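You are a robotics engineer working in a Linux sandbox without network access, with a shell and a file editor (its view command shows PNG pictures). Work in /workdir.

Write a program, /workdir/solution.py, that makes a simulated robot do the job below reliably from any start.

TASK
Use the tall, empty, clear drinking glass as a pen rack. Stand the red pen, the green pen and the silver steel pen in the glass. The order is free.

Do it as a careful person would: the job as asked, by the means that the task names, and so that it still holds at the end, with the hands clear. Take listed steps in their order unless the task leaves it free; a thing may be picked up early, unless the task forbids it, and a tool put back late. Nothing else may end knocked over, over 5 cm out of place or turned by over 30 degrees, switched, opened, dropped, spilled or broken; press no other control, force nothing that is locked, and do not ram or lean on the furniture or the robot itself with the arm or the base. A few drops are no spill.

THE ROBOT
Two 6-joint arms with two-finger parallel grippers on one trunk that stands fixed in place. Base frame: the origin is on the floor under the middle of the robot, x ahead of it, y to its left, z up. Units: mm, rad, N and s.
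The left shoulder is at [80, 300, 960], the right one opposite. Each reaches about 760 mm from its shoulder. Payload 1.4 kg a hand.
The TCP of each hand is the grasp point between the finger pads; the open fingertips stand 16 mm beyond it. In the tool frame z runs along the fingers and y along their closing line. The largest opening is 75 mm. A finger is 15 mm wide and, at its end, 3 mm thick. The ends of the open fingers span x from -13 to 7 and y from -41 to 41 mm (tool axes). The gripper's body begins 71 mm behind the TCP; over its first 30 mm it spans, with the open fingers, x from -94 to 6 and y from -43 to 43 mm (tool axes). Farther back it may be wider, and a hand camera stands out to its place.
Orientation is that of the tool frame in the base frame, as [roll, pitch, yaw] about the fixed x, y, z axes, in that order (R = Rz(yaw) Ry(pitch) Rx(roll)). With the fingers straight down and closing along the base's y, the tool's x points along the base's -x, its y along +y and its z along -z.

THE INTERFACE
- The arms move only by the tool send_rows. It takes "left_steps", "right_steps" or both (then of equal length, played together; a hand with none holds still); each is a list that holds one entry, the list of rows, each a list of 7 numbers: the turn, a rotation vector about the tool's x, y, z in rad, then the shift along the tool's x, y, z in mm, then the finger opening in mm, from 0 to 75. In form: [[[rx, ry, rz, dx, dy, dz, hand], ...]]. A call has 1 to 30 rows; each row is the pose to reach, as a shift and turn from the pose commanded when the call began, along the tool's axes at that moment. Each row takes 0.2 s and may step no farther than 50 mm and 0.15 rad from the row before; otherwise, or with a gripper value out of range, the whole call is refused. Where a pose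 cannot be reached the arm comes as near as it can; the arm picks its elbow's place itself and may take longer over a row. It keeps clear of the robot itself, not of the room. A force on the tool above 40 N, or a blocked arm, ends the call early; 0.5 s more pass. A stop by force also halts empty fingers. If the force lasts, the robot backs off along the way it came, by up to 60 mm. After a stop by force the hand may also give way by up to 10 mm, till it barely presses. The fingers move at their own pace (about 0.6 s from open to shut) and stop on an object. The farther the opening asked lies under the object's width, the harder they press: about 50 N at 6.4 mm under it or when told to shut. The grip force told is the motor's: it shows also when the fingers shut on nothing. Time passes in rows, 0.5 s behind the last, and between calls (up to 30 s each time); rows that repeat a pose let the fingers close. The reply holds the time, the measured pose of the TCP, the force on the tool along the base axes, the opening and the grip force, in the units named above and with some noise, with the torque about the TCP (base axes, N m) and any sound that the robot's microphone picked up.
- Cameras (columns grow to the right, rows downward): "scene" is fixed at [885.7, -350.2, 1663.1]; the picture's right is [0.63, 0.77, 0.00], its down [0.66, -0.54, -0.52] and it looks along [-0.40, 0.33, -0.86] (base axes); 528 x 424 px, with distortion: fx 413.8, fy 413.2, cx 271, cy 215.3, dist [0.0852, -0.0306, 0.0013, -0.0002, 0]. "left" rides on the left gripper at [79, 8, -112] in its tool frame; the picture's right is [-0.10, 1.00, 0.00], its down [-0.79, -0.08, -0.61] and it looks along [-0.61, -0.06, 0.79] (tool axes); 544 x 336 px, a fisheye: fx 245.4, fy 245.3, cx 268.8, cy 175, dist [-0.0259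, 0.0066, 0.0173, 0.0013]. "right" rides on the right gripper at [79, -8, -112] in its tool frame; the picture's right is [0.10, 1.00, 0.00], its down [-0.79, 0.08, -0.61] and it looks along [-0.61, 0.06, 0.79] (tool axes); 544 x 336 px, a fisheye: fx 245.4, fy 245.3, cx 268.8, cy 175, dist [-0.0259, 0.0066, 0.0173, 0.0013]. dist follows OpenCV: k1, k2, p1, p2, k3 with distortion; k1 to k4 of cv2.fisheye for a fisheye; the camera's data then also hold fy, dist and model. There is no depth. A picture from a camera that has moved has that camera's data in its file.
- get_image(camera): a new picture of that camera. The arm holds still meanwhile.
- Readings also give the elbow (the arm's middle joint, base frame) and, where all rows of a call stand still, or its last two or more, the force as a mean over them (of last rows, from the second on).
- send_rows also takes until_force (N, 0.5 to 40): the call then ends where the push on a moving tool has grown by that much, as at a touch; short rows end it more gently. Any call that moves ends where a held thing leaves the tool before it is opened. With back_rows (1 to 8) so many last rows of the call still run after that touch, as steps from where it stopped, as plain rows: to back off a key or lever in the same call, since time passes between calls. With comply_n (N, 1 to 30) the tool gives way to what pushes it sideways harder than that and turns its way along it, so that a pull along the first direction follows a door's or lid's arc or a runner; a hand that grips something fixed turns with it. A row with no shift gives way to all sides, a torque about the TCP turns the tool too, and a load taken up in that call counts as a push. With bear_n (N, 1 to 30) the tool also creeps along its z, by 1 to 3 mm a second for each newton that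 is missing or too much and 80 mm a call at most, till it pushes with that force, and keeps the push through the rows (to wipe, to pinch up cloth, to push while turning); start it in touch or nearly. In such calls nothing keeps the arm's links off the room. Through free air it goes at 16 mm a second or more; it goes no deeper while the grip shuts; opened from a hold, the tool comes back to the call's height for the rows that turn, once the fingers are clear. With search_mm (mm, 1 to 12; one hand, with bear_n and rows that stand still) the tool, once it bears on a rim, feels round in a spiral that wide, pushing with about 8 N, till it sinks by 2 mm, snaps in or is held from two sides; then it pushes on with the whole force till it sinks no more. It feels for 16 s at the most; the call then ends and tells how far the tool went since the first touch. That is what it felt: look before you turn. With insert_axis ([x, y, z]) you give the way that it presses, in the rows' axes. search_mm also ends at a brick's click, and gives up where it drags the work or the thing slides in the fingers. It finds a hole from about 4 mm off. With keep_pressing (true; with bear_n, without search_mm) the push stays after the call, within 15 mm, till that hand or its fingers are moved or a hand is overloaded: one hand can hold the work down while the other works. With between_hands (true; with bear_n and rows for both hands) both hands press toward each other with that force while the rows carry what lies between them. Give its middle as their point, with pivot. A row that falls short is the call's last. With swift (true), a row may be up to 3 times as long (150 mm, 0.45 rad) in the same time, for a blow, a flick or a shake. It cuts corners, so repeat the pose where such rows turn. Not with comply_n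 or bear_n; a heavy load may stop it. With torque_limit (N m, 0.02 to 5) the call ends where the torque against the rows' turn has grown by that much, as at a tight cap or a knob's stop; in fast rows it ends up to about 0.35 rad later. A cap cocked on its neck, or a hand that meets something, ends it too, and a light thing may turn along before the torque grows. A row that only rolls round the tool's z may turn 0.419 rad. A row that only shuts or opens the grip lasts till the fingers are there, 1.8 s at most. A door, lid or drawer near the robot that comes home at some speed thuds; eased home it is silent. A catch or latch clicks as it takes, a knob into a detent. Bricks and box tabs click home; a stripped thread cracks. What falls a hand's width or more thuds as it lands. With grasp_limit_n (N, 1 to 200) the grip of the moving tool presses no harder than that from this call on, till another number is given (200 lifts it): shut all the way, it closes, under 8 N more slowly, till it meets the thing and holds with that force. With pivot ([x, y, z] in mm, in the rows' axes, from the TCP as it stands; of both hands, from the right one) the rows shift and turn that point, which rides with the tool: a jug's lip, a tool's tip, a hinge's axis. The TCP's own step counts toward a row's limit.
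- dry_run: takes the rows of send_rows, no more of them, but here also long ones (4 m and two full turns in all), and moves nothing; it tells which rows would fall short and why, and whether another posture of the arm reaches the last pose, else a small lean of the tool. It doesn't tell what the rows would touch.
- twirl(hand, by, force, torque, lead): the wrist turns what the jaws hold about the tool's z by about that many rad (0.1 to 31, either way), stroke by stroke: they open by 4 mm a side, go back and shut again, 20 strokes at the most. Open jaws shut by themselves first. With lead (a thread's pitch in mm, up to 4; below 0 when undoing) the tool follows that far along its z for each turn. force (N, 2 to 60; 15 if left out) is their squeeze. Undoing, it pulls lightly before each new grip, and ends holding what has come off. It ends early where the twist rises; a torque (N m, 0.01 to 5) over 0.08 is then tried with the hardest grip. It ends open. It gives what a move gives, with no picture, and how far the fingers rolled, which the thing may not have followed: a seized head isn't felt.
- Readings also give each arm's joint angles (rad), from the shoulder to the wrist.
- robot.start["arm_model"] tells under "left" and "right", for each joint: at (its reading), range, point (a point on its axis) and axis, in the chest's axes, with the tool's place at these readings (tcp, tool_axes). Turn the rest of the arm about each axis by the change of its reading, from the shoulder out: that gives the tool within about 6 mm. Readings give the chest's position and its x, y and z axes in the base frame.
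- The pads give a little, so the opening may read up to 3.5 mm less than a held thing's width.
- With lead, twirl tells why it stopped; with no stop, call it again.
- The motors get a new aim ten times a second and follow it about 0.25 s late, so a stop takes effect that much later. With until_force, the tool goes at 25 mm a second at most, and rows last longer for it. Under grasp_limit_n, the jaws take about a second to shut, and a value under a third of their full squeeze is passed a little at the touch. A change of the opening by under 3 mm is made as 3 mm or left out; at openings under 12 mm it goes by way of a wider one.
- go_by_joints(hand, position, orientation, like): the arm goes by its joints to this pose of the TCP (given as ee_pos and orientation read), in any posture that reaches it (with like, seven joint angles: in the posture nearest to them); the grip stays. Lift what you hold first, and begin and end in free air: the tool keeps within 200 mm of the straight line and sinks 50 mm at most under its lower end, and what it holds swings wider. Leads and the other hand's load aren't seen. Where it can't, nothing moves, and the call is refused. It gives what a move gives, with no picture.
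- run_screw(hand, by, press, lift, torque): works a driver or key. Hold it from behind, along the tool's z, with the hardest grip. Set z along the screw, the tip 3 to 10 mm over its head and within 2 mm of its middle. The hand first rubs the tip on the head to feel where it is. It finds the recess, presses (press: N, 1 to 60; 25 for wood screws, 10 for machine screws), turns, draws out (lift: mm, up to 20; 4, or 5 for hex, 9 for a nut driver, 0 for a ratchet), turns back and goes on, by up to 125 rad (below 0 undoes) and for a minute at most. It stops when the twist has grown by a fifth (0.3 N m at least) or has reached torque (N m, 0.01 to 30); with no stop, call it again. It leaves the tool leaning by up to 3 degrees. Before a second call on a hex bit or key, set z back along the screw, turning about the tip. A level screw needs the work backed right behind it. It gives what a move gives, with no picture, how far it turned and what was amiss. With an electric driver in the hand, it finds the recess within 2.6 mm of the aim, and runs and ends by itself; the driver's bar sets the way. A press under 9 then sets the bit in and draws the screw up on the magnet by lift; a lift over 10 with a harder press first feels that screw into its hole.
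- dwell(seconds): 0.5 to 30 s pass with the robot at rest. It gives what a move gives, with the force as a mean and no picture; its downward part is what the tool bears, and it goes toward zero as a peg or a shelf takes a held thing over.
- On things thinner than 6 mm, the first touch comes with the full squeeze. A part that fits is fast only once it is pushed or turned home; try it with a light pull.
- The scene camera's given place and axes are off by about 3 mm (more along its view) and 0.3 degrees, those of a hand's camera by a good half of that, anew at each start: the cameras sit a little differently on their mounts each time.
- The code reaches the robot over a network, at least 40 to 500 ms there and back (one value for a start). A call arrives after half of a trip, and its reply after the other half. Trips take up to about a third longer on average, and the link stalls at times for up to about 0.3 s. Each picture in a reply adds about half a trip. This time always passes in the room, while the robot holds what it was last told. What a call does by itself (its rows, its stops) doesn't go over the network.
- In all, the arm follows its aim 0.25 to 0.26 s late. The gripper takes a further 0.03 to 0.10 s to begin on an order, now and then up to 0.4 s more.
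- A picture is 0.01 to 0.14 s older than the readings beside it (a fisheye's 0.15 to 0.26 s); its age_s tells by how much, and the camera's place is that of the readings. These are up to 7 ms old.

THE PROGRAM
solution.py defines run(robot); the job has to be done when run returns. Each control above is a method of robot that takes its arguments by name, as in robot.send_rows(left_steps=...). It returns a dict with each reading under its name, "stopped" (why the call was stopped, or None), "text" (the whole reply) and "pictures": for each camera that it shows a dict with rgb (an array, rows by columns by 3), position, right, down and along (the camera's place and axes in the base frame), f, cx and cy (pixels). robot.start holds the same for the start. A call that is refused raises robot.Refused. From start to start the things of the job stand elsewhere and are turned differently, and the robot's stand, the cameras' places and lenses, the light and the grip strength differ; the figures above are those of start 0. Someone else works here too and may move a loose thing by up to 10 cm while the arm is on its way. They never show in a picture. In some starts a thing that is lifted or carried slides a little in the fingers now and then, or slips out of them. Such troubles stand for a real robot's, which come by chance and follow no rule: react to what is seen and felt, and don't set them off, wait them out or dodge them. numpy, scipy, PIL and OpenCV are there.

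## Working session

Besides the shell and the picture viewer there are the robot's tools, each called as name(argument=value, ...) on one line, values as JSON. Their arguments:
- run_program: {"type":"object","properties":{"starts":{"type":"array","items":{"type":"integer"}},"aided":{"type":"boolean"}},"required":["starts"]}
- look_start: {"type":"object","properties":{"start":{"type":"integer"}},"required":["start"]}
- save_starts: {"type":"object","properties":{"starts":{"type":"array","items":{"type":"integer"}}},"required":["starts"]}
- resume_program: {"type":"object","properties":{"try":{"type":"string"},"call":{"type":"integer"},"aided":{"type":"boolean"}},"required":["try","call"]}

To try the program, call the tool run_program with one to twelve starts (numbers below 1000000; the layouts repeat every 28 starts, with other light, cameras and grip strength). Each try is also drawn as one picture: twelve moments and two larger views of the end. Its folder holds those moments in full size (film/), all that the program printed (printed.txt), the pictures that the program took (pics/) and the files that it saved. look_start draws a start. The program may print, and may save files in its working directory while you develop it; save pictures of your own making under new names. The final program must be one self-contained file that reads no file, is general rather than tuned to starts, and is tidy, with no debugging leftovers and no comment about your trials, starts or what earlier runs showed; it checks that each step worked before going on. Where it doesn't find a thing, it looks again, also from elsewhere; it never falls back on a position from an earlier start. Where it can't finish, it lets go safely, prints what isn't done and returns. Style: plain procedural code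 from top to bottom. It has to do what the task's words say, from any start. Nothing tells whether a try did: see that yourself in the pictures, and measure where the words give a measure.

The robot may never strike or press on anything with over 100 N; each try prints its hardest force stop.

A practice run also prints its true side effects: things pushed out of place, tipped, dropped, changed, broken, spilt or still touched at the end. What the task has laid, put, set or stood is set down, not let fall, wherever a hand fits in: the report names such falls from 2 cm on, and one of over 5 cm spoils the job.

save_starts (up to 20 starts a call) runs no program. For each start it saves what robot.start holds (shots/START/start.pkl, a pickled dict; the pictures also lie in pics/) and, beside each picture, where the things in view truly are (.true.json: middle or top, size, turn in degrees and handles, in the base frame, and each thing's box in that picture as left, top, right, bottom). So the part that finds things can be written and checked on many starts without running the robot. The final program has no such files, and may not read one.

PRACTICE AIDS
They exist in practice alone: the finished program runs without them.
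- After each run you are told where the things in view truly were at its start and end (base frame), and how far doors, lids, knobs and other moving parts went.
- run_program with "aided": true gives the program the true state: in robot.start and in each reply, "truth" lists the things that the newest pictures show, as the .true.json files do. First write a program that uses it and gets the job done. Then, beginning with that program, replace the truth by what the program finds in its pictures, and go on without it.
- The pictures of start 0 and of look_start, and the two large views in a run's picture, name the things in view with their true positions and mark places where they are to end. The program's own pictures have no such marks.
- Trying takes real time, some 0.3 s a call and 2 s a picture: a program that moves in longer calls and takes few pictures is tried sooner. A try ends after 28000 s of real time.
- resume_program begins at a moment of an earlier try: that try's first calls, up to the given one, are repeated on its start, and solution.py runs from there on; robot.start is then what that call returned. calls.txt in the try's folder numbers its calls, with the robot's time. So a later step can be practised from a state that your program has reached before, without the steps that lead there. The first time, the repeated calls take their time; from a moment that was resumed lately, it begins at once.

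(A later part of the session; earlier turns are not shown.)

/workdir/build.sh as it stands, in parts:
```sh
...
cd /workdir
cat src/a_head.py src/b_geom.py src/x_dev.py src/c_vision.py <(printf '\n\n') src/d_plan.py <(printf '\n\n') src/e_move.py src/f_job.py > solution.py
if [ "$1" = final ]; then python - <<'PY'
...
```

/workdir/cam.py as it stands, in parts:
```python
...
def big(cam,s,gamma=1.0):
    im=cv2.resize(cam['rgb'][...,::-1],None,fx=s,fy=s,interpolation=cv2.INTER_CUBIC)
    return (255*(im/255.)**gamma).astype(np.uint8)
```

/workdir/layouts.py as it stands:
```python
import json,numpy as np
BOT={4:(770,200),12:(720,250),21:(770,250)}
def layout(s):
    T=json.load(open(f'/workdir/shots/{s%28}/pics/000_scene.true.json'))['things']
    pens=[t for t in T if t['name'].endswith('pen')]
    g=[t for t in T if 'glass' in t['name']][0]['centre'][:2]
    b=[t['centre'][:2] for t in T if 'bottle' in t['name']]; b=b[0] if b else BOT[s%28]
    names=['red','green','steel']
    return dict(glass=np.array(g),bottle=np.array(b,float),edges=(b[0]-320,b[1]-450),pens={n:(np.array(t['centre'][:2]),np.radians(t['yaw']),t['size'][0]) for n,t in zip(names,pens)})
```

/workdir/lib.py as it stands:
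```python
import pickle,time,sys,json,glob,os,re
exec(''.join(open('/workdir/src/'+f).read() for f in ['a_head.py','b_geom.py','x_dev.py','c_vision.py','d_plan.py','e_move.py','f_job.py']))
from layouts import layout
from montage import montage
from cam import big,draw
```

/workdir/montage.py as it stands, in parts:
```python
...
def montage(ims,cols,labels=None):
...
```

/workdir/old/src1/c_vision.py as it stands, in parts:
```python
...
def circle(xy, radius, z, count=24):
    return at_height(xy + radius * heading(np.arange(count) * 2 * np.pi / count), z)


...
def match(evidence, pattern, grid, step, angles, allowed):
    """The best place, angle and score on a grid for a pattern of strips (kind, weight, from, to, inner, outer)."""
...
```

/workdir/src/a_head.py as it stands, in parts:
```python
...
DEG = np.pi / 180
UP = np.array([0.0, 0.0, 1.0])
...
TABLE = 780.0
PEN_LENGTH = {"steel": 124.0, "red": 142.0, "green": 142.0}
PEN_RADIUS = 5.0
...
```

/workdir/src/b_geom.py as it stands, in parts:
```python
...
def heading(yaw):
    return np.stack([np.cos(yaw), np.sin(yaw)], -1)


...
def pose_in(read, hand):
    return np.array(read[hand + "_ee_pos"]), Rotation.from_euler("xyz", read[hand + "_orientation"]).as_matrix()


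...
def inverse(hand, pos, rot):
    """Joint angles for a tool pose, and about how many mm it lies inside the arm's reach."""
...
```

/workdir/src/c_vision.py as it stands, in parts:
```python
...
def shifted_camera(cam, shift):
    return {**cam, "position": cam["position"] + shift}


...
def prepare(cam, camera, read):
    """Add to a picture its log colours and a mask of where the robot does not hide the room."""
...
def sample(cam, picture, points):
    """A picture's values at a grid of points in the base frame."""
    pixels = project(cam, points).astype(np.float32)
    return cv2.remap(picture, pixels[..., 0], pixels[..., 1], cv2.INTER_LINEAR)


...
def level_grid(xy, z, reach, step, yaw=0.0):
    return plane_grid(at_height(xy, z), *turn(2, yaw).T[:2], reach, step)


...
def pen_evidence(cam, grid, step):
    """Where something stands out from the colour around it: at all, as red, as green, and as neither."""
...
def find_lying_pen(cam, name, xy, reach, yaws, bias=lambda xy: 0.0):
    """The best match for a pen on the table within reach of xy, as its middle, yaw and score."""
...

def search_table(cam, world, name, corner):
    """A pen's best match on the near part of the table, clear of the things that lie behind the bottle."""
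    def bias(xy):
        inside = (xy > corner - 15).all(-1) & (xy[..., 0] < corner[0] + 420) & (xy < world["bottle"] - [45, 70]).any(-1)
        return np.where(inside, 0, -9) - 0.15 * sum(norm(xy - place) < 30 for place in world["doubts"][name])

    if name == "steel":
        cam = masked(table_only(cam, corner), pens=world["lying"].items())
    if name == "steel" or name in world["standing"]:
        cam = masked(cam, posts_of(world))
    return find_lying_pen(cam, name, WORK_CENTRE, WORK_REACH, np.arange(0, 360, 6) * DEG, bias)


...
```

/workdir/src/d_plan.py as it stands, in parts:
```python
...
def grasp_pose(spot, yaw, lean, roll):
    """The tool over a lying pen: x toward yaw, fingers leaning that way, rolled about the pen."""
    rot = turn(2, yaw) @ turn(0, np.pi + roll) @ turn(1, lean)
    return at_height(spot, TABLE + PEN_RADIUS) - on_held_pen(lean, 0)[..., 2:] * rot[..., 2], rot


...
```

```bash
cd /workdir; export OMP_NUM_THREADS=1; cat > tmp/closeview.py <<'EOF'
import sys; sys.path.insert(0,'.')
from lib import *
ims=[];lab=[]
for a in sys.argv[1:]:
    run,idx=a.split(':'); L=pickle.load(open(f'runs/{run}/log.pkl','rb'))
    for i in map(int,idx.split(',')):
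        e=L[i]; cam=prepare(e['cam'],e['camera'],e['read']); name=e['tag'].split()[1]; pen=e['world']['lying'][name]
        grid=level_grid(pen['xy'],785,(130,60),1.0,pen['yaw'])
        ev=pen_evidence(cam,grid,1.0)
        raw=sample(cam,cam['rgb'],grid)[...,::-1].copy(); raw[sample(cam,cam['clear'],grid)==0,0]=160
        im=big(cam,0.72)
        side=np.vstack([raw,np.dstack([np.clip(ev[name]*200+60,0,255).astype(np.uint8)]*3)])
        ims.append(np.hstack([im[:242],side[:242]])); lab.append(f"{run[-2:]} {i} {e['tag']}")
cv2.imwrite('tmp/m1.png',montage(ims,2,lab))
EOF
grep -E 'pic|close|miss' runs/011_start34/printed.txt | cut -c1-100 | head -14; python tmp/closeview.py 011_start34:2,3,4,5 011_start46:2,3,4,5 011_start31:391,392 011_start28:2,3
```

```text
   pic 0 scene ('pen', [538, -19, 785], 117, 0) ('drink', [672, -82, 838], -166, 0) ('pen', [566, -1
   pic 1 left ('pen', [538, -19, 785], 117, 0) ('drink', [672, -82, 838], -166, 0) ('pen', [566, -19
   pic 2 right ('pen', [538, -19, 785], 117, 0) ('drink', [672, -82, 838], -166, 0) ('pen', [566, -1
   close {'xy': array([387.5, -62. ]), 'yaw': 2.01, 'score': 0.6} [-5.  9.] 4.0 0.0
   pic 3 right ('pen', [538, -19, 785], 117, 0) ('drink', [672, -82, 838], -166, 0) ('pen', [566, -1
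   close {'xy': array([390.5, -72.5]), 'yaw': 1.97, 'score': 0.58} [  3.  -10.5] -2.0 -1.28
   miss -11.29 3.04 -2.0 True
   pic 4 right ('pen', [538, -19, 785], 117, 0) ('drink', [672, -82, 838], -166, 0) ('pen', [566, -1
   close {'xy': array([394., -82.]), 'yaw': 1.95, 'score': 0.54} [ 3.5 -9.5] -1.0 -1.18
   miss -10.11 0.75 -1.0 True
   pic 5 right ('pen', [538, -19, 785], 117, 0) ('drink', [672, -82, 838], -166, 0) ('pen', [566, -1
   close {'xy': array([388., -66.]), 'yaw': 2.02, 'score': 0.51} [-6. 16.] 4.0 -1.18
   miss 17.12 -3.91 4.0 True
   pic 6 scene ('pen', [538, -19, 785], 117, 0) ('drink', [672, -82, 838], -166, 0) ('pen', [566, -1
```

View /workdir/tmp/m1.png

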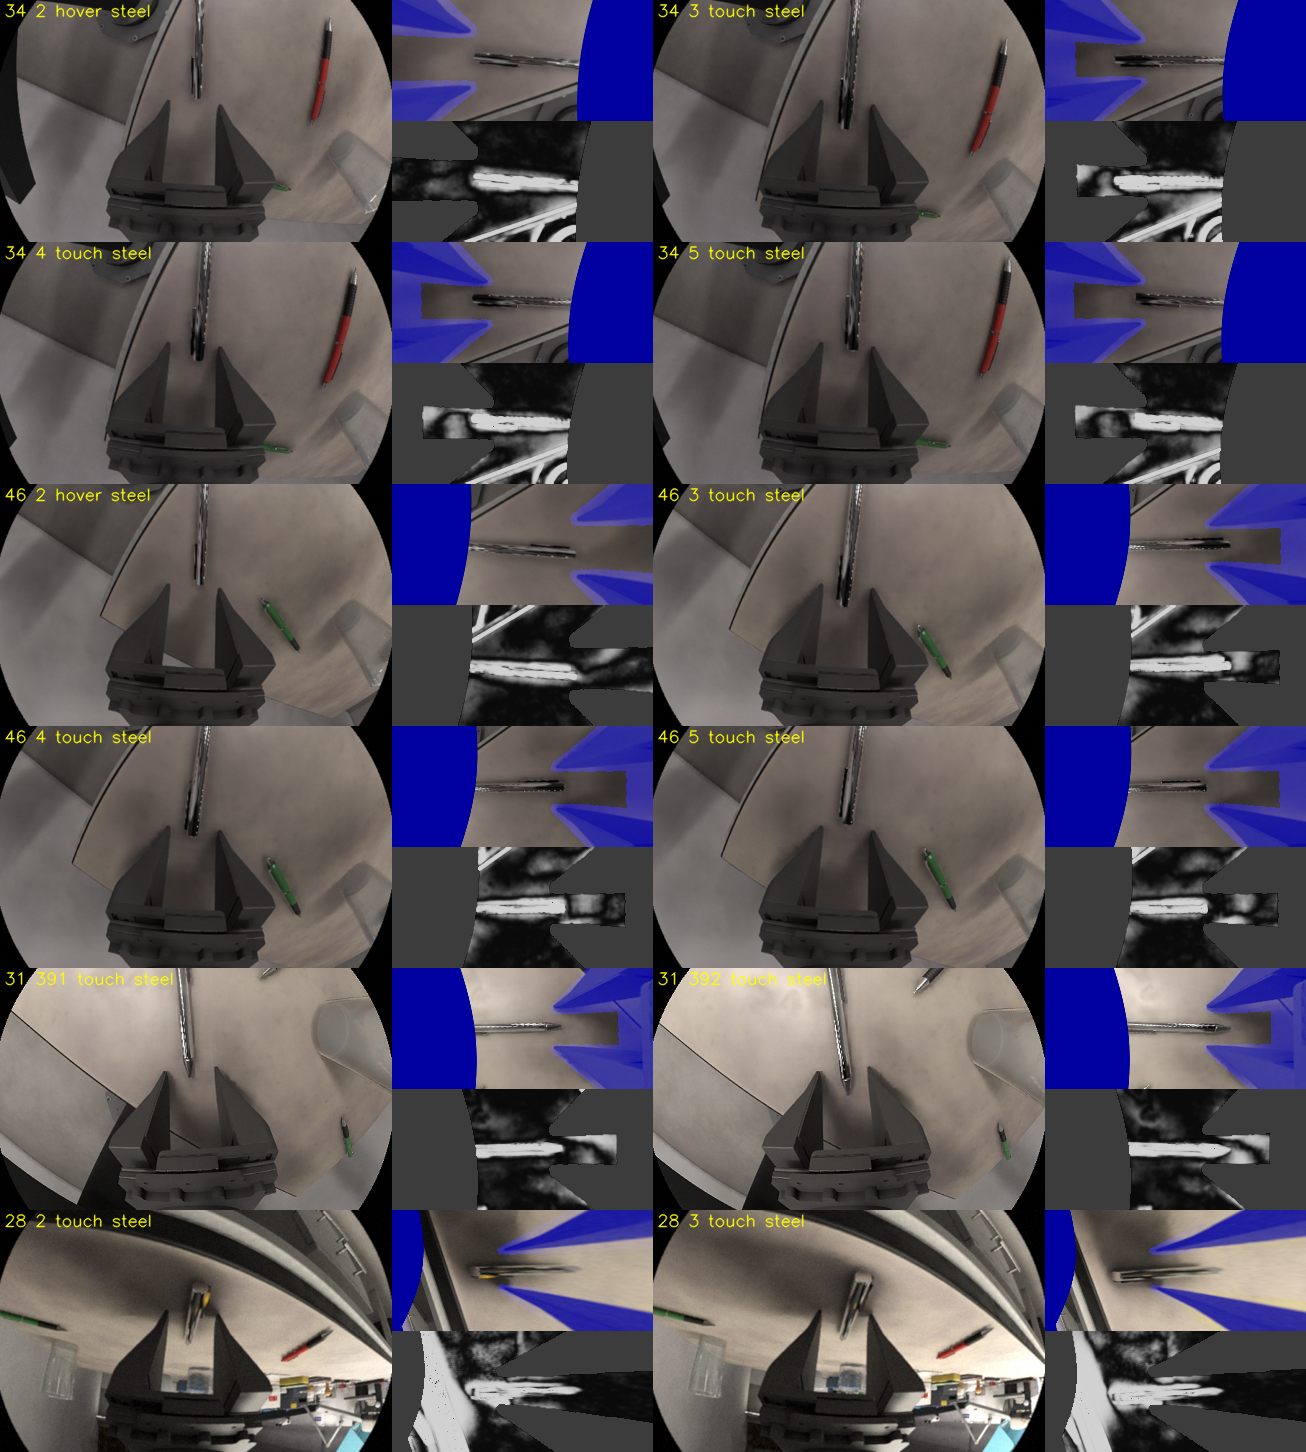

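```bash
cd /workdir; grep -n -m3 'touch steel' runs/011_start37/printed.txt; awk 'NR>=14 && NR<=62' runs/011_start37/printed.txt | cut -c1-150; grep -n -B12 'has slipped' runs/011_start40/printed.txt | cut -c1-190 | grep -E 'miss|stopped|slipped|^[0-9]*---' 
```

```text
20:-- touch steel
51:-- touch steel
64:-- touch steel
   pic 1 right ('pen', [545, 156, 785], -149, 0) ('drink', [634, -33, 838], -16, 0) ('pen', [586, -185, 785], -149, 0) ('steel', [504, -86, 785], 36, 
-- hover steel
       l t 20.1 30 [ 147.4 -512.  -117.5] [-1.4  1.1  0.4] at [456.6, -111.1, 842.9] F [0.1, -0.1, 0.1] open 40.0 0.1  
       l t 20.9 1 [ 1.4 -1.1 -0.4] [ 1.  -1.9  4.5] at [459.0, -114.1, 847.0] F [-7.8, 10.8, -0.6] open 40.0 0.1  
   pic 2 left ('pen', [545, 156, 785], -149, 0) ('drink', [634, -33, 838], -16, 0) ('pen', [586, -185, 785], -149, 0) ('steel', [504, -86, 785], 36, 0
   close {'xy': array([ 499.5, -103.5]), 'yaw': 3.72, 'score': 0.7} [  1. -13.] -2.0 0.0
-- touch steel
       l t 22.0 1 [-0.7 -9.7 -4.5] [2.3 0.2 0.9] at [460.6, -123.6, 843.4] F [-3.6, 5.0, 0.4] open 40.0 0.1  
       l t 23.1 2 [  0.9  -0.9 -20. ] [ -3.6   4.1 -14.2] at [457.9, -120.4, 809.2] F [3.7, -4.1, 0.1] open 40.0 0.1  
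       l t 23.9 1 [ 2.8 -3.1 -6. ] [ 1.6 -2.5 15.8] at [462.3, -126.0, 819.0] F [-5.5, 6.1, 1.6] open 40.0 0.0  
   pic 3 left ('pen', [545, 156, 785], -149, 0) ('drink', [634, -33, 838], -16, 0) ('pen', [586, -185, 785], -149, 0) ('steel', [504, -86, 785], 36, 0
   close {'xy': array([ 492., -116.]), 'yaw': 3.77, 'score': 0.62} [ -7.5 -12.5] 3.0 -17.79
   miss -13.21 -6.66 3.0 True
       l t 25.0 2 [ 0.  0. 20.] [  0.   -0.2 -18.9] at [462.3, -126.2, 820.1] F [-4.9, 5.9, 1.6] open 40.0 0.0  
       l t 26.2 4 [-3.6  1.3 44.4] [ -4.2   8.  -45.4] at [454.5, -116.9, 819.1] F [1.7, -1.8, -3.6] open 40.0 0.1  
       l t 27.0 4 [ 4.2 -8.  45.4] [ -5.6   9.5 -42.2] at [453.1, -115.4, 822.3] F [0.4, -0.7, -3.0] open 40.0 0.2  
       l t 27.8 4 [ 5.6 -9.5 42.2] [ -2.    5.  -28.9] at [456.7, -119.9, 835.6] F [1.2, -0.2, -3.1] open 40.0 0.1  
Starting afresh: the steel pen lies too far from where it was seen
       l t 36.1 30 [-145.6  518.8  127.1] [ 5.   0.4 -2.2] at [315.0, 400.4, 957.8] F [4.1, -0.1, 1.6] open 40.0 0.1  
       r t 39.8 15 [-232.4 -242.3  -72.5] [ 3.7  1.3 -2.9] at [313.7, -398.7, 957.1] F [4.5, -0.6, 1.5] open 75.0 0.1  
-- survey
   pic 4 scene ('pen', [545, 156, 785], -149, 0) ('drink', [634, -33, 838], -16, 0) ('pen', [586, -185, 785], -149, 0) ('steel', [504, -86, 785], 36, 
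   bottle [718. 154.] 0.78 [ 406. -294.]
   glass [632. -30.] 0.8
   red {'xy': array([542.5, 157.5]), 'yaw': 3.7, 'score': 0.82}
   green {'xy': array([ 583.5, -185. ]), 'yaw': 3.68, 'score': 0.8}
   steel {'xy': array([498.5, -90.5]), 'yaw': 3.74, 'score': 0.7}
   {'name': 'steel', 'hand': 'left', 'flip': 3.14, 'lean': 0.17, 'roll': -0.21, 'ahead': 103.0, 'fetch': False, 'cost': 38.07}
-- watch
       r t 46.3 15 [231.1 243.   72.5] [-2.4 -5.  -0.6] at [542.4, -160.7, 1029.0] F [-10.7, -2.2, -4.9] open 75.0 0.0  
       r t 47.3 2 [0. 0. 0.] [0.1 0.1 0.1] at [542.5, -160.6, 1029.1] F [-6.6, -0.5, -2.4] open 75.0 0.0  
   pic 5 right ('pen', [545, 156, 785], -149, 0) ('drink', [634, -33, 838], -16, 0) ('pen', [586, -185, 785], -149, 0) ('steel', [504, -86, 785], 36, 
-- hover steel
       l t 54.2 30 [ 143.2 -511.9 -115.1] [1.7 0.8 6.8] at [459.4, -110.7, 849.3] F [-7.7, 11.9, -1.0] open 40.0 0.0  
       l t 55.0 1 [-1.7 -0.8 -6.8] [ 1.4 -0.9  1.9] at [459.1, -112.4, 844.4] F [3.5, -5.5, 1.8] open 40.0 0.0  
   pic 6 left ('pen', [545, 156, 785], -149, 0) ('drink', [634, -33, 838], -16, 0) ('pen', [586, -185, 785], -149, 0) ('steel', [504, -86, 785], 36, 0
   close {'xy': array([ 499.5, -101. ]), 'yaw': 3.72, 'score': 0.7} [  1.  -10.5] -1.0 0.0
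-- touch steel
       l t 56.1 1 [-0.8 -8.9 -1.9] [ 0.8 -1.2  5. ] at [459.1, -122.5, 847.5] F [-3.5, 6.0, -1.1] open 40.0 0.1  
       l t 57.1 2 [  2.    0.1 -20. ] [ -3.    2.  -11.4] at [458.1, -120.4, 816.1] F [4.4, -6.3, 0.2] open 40.0 0.1  
       l t 58.0 1 [ 2.7 -1.4 -6. ] [ 0.7 -2.   9.1] at [461.5, -123.8, 819.2] F [-6.6, 8.9, -0.4] open 40.0 0.0  
       l t 58.8 1 [ 0.3  1.  -6. ] [-0.9  0.6 -4.5] at [460.9, -122.2, 808.7] F [6.1, -8.3, 1.8] open 40.0 0.0  
       l t 59.5 1 [ 0.7 -0.1 -6. ] [-0.6  0.3  5.2] at [461.0, -122.0, 807.9] F [1.5, -4.4, 3.3] open 40.0 0.0  
       l t 60.4 1 [ 0.6 -0.3 -6. ] [-0.7  0.4  5.6] at [460.9, -121.9, 807.5] F [5.0, -8.8, 5.1] open 40.0 0.0  
   pic 7 left ('pen', [545, 156, 785], -149, 0) ('drink', [634, -33, 838], -16, 0) ('pen', [586, -185, 785], -149, 0) ('steel', [504, -86, 785], 36, 0
   close {'xy': array([ 489.5, -110. ]), 'yaw': 3.75, 'score': 0.61} [-10.  -9.] 2.0 -6.29
   miss -13.05 -4.13 2.0 True
       l t 61.6 2 [ 0.  0. 20.] [  0.3   1.4 -10.8] at [461.2, -120.5, 816.7] F [-5.1, 5.4, -0.8] open 40.0 0.1  
       l t 63.0 4 [-3.9 -0.3 36.3] [  2.4   0.8 -10.6] at [459.7, -120.0, 842.4] F [1.3, -0.9, -0.7] open 40.0 0.2  
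784-   miss -2.72 3.79 1.0 True
785--- shut steel
790-       l t 660.9 4 [ 3.7  1.8 43.7] [ -1.1  -0.8 -10.6] at [517.7, 176.6, 831.6] F [1.3, -0.4, 0.0] open 0.0 46.1 stopped in row 4 (left hand): the held thing left the tool; the commande
791:Starting afresh: the pen has slipped out of the left hand
1234-   miss -0.54 5.92 1.0 True
1235--- shut steel
1240-       l t 1039.8 4 [ 1.   2.4 44.8] [-0.3 -1.1 -8.6] at [511.1, 150.1, 833.7] F [-0.2, 0.9, -1.1] open 0.0 41.6 stopped in row 4 (left hand): the held thing left the tool; the commande
1241:Starting afresh: the pen has slipped out of the left hand
2614-   miss -3.38 -3.52 3.0 True
2615--- shut steel
2620-       l t 2177.5 4 [-0.2  2.6 44.7] [-1.7  0.8 -6.1] at [460.4, 170.9, 835.3] F [-0.2, -0.4, 0.5] open 0.0 45.9 stopped in row 4 (left hand): the held thing left the tool; the commande
2621:Starting afresh: the pen has slipped out of the left hand
```

```bash
cd /workdir; export OMP_NUM_THREADS=1; python - <<'EOF'
import sys; sys.path.insert(0,'.')
from lib import *
L=pickle.load(open('runs/011_start37/log.pkl','rb'))
ims=[big(L[i]['cam'],1) for i in (0,2,3)]
ims+=[cv2.resize(cv2.imread(f),(528,424)) for f in sorted(glob.glob('runs/011_start37/film/*.png'))[1:7]]
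cv2.imwrite('tmp/m1.png',montage(ims,3))
e=L[3]; pos,rot=pose_in(e['read'],'left'); print(inverse('left',pos,rot), e['read']['left_joint angles'])
EOF
```

```text
(array([-0.94,  1.35,  0.36,  1.21, -0.17,  1.62]), np.float64(0.8620321507469271)) [0.935, 1.351, 0.0, 0.358, 1.211, 1.74, -1.623]
```

View /workdir/tmp/m1.png

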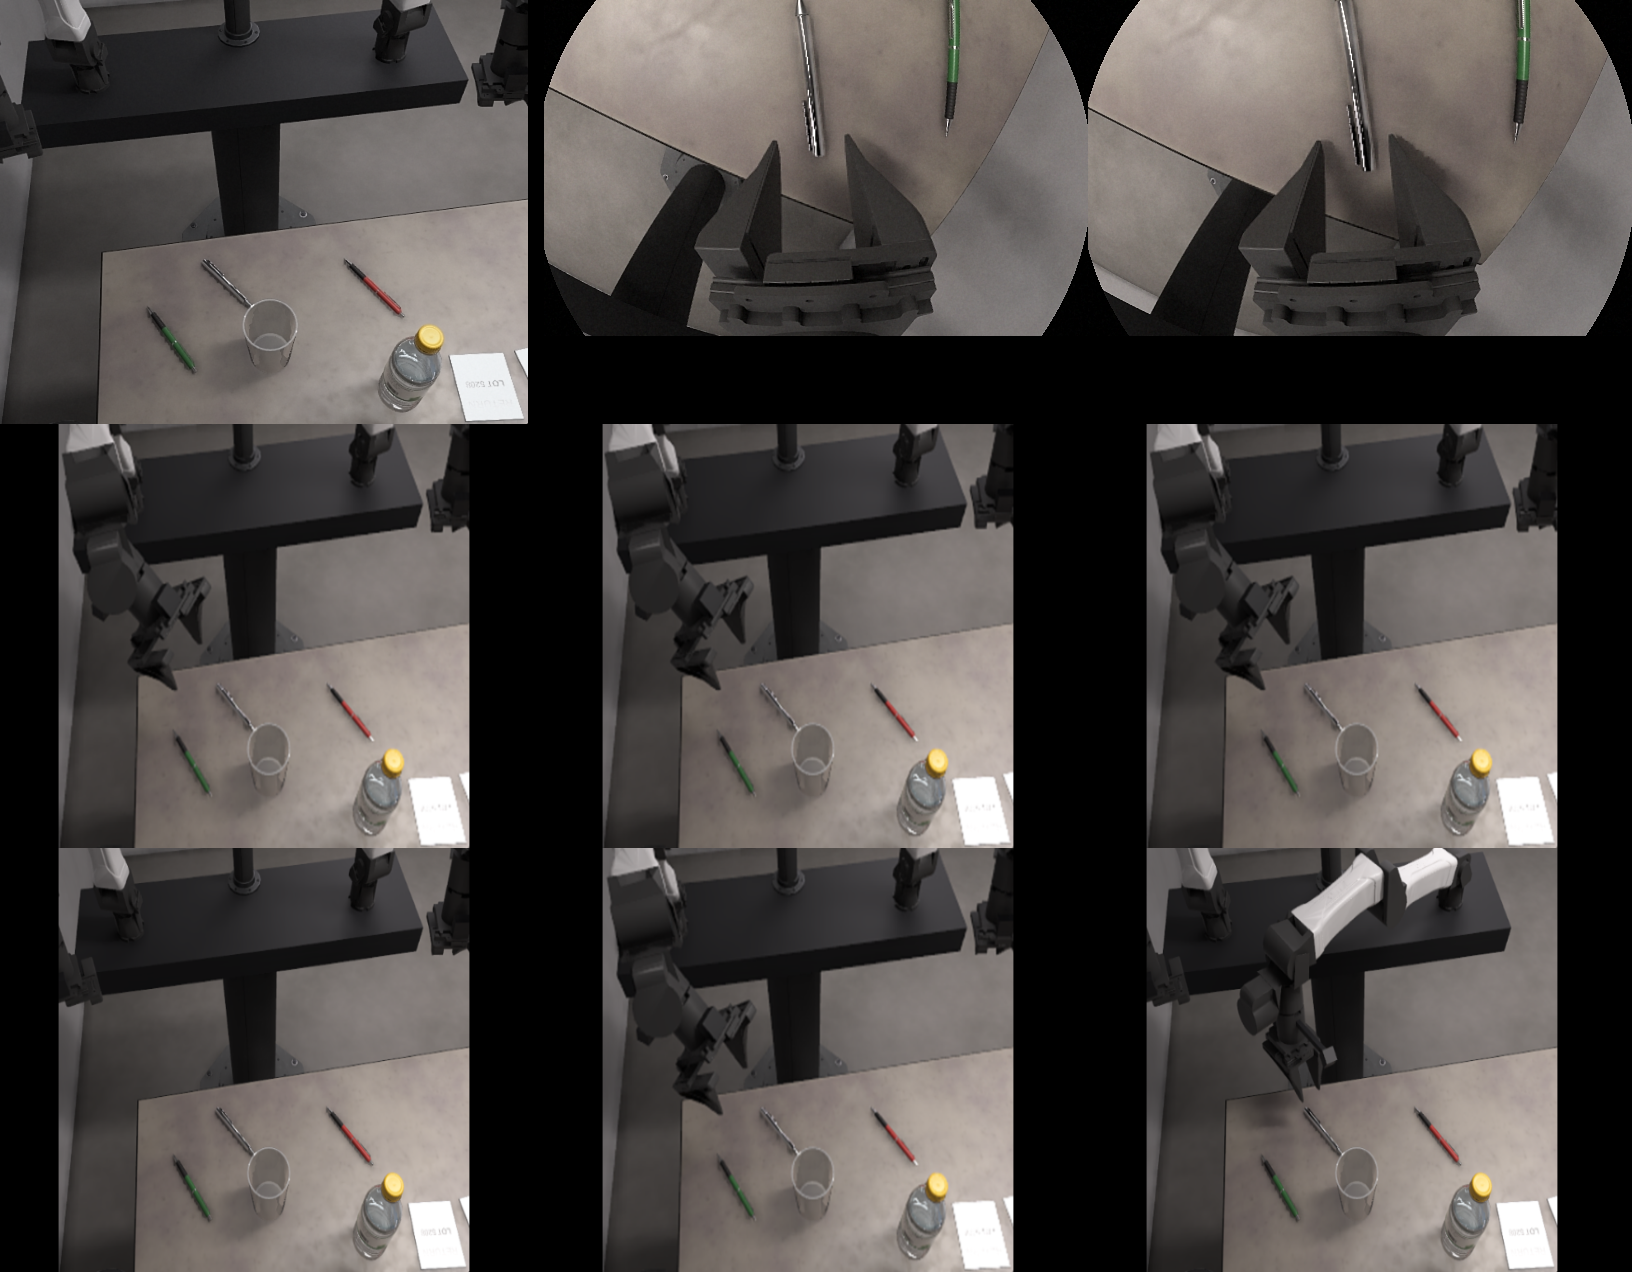

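```bash
cd /workdir; sed -n 12,24p runs/011_start37/calls.txt | cut -c1-400; grep -h -i -c 'short' runs/011*/calls.txt; export OMP_NUM_THREADS=1; grep -B4 -A1 -E 'miss' runs/011_start40/printed.txt | grep -E 'pic|miss|shut' | grep -B2 shut | cut -c1-30 | tr '\n' ' ' | cut -c1-1500; python tmp/closeview.py 011_start40:393,3,4
```

```text
12 23.1 s send_rows
13 23.9 s send_rows
14 24.0 s get_image
15 25.0 s send_rows
16 26.2 s send_rows
17 27.0 s send_rows
18 27.8 s send_rows
19 29.4 s dwell
20 36.1 s send_rows
21 39.8 s send_rows
22 39.9 s get_image
23 46.3 s send_rows
24 47.3 s send_rows
0
0
0
0
0
0
0
0
   pic 3 left ('pen', [537, 32    miss 0.66 -6.85 4.0 True -- shut steel    pic 32 left ('pen', [537, 3    miss -1.82 0.47 -3.0 True -- shut steel    pic 61 left ('pen', [537, 3    miss -1.63 -0.58 -2.0 True -- shut steel    pic 90 left ('pen', [537, 3    miss -0.77 -1.53 -2.0 True -- shut steel    pic 119 left ('pen', [537,     miss -2.72 3.79 1.0 True -- shut steel    pic 123 left ('pen', [537,     miss -0.05 1.52 -2.0 True -- shut steel --    pic 154 left ('pen', [537,     miss -1.13 2.29 -1.0 True -- shut steel    pic 183 left ('pen', [537,     miss -0.54 5.92 1.0 True -- shut steel    pic 187 left ('pen', [537,     miss -2.73 3.48 -1.0 True -- shut steel    pic 216 left ('pen', [537,     miss -0.54 -0.22 -1.0 True -- shut steel    pic 245 left ('pen', [537,     miss -3.52 -0.16 -1.0 True -- shut steel --    pic 275 left ('pen', [537,     miss 0.34 0.58 -1.0 True -- shut steel --    pic 305 left ('pen', [537,     miss -4.39 -2.26 3.0 True -- shut steel    pic 334 left ('pen', [537,     miss -1.08 0.01 -3.0 True -- shut steel    pic 363 left ('pen', [537,     miss 2.49 -0.24 0.0 True -- shut steel --    pic 393 left ('pen', [537,     miss -3.38 -3.52 3.0 True -- shut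 steel Traceback (most recent call last):
  File "/workdir/tmp/closeview.py", line 7, in <module>
    e=L[i]; cam=prepare(e['cam'],e['camera'],e['read']); name=e['tag'].split()[1]; pen=e['world']['lying'][name]
                                                              ~~~~~~~~~~~~~~~~^^^
IndexError: list index out of range
```

View /workdir/tmp/m1.png

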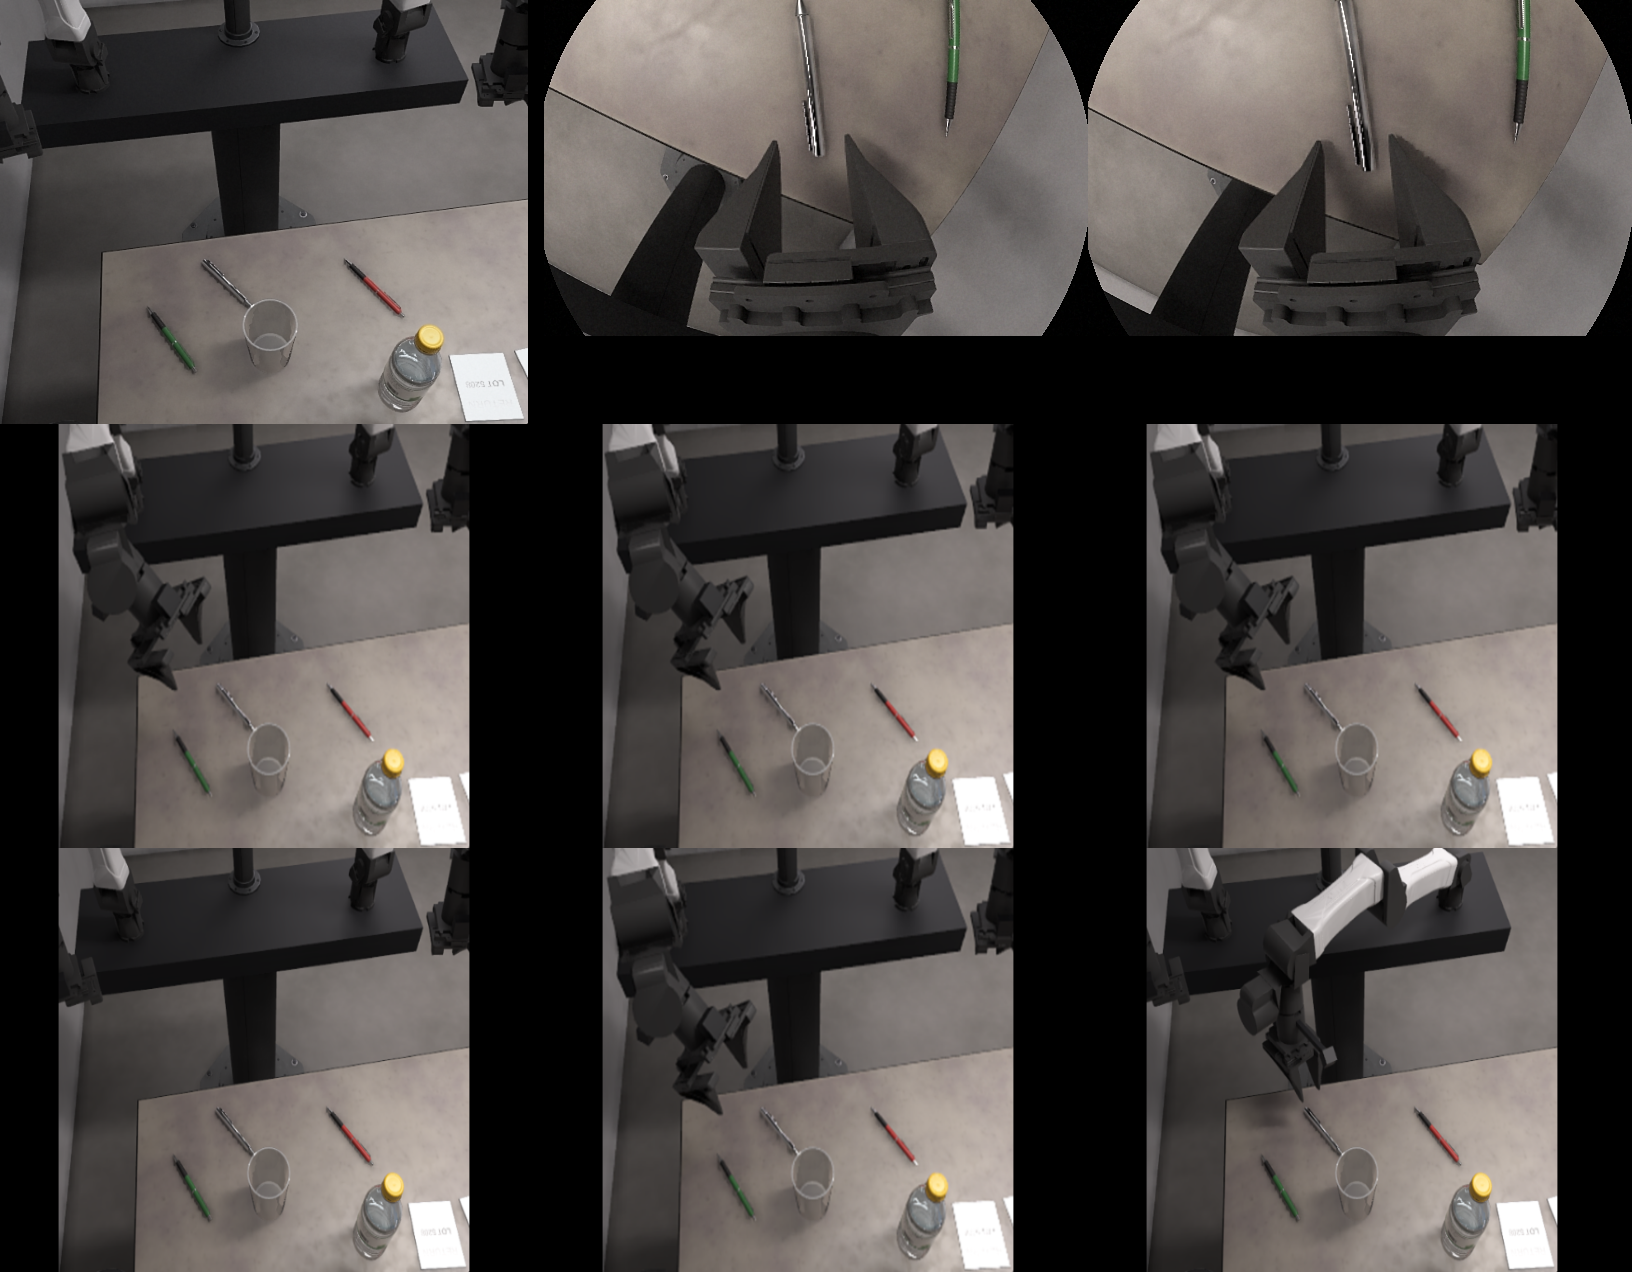

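```bash
cd /workdir; export OMP_NUM_THREADS=1; python - <<'EOF'
p='src/c_vision.py'; s=open(p).read()
new='''def find_pen_end(cam, end, yaw):
    """How far toward yaw from this point a pen begins. Its sharp edges tell it from the hand's soft shadow."""
    grid = level_grid(end, TABLE + PEN_RADIUS, (44, 8), 0.8, yaw)
    clear = sample(cam, cam["clear"], grid)
    across = abs(np.diff(cv2.blur(sample(cam, cam["colours"], grid), (3, 1)), axis=0)).mean(-1) * clear[1:] * clear[:-1]
    sharpness = np.sort(across, 0)[-4:].mean(0)
    seen = clear.mean(0) > 0.6
    body, ground = np.percentile(sharpness[seen], [75, 10]) if seen.any() else (1, 0)
    on_pen = np.clip((sharpness - ground) / (0.5 * (body - ground) + 1e-6), 0, 1) - 0.5
    return (grid[0, np.argmin(np.cumsum(on_pen * seen - 1e-3 * ~seen * (np.arange(len(seen)) < 55))), :2] - end) @ heading(yaw)


def search_table('''
s=s.replace('def search_table(',new)
open(p,'w').write(s)
EOF
cat > tmp/endview.py <<'EOF'
import sys; sys.path.insert(0,'.')
from lib import *
ims=[];lab=[]
for a in sys.argv[1:]:
    run,idx=a.split(':'); L=pickle.load(open(f'runs/{run}/log.pkl','rb'))
    ids=[i for i,e in enumerate(L) if re.match('hover|touch',e['tag']) and e['camera']!='scene'][:int(idx[1:])] if idx[0]=='n' else map(int,idx.split(','))
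    for i in ids:
        e=L[i]; cam=prepare(e['cam'],e['camera'],e['read']); name=e['tag'].split()[1]; pen=e['world']['lying'][name]
        pos,rot=pose_in(e['read'],e['camera']); lean=-np.arcsin(-rot[2,0])*-1
        if e['tag'].startswith('touch'): cam=shifted_camera(cam,(grasp_pose(pos[:2],0,np.arcsin(rot[2,0]),0)[0][2]-pos[2])*UP)
        seen=find_lying_pen(cam,name,pen['xy'],45,pen['yaw']+np.arange(-24,25,6)*DEG)
        flip=0 if heading(seen['yaw'])@rot[:2,0]>0 else np.pi; yaw=seen['yaw']+flip
        end=seen['xy']-heading(yaw)*PEN_LENGTH[name]/2
        d=find_pen_end(cam,end,yaw)
        grid=level_grid(end,785,(50,22),0.4,yaw); raw=sample(cam,cam['rgb'],grid)[...,::-1].copy(); raw=(255*(raw/255.)**0.7).astype(np.uint8); raw[sample(cam,cam['clear'],grid)==0,0]=160
        c=raw.shape[1]//2; raw[:30,c]=(255,0,255); raw[-40:,int(c+d/0.4)]=(0,255,255); raw[:40,int(c+d/0.4)]=(0,255,255)
        t=(pos+rot[:,2]*11)[:2]-end; cv2.circle(raw,(int(c+t@heading(yaw)/0.4),raw.shape[0]-10),3,(0,255,0),-1)
        ims.append(raw); lab.append(f"{run[-2:]} {i} {e['tag'][0]} l{np.arcsin(rot[2,0])/DEG:.0f} {d:.0f}")
cv2.imwrite('tmp/m1.png',montage(ims,6,lab))
EOF
python tmp/endview.py 011_start40:119,183,393,3,32,61 011_start34:n6 011_start46:n6 011_start28:n6 011_start31:n6 011_start43:n18 011_start49:n18
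```

```text
(no output)
```

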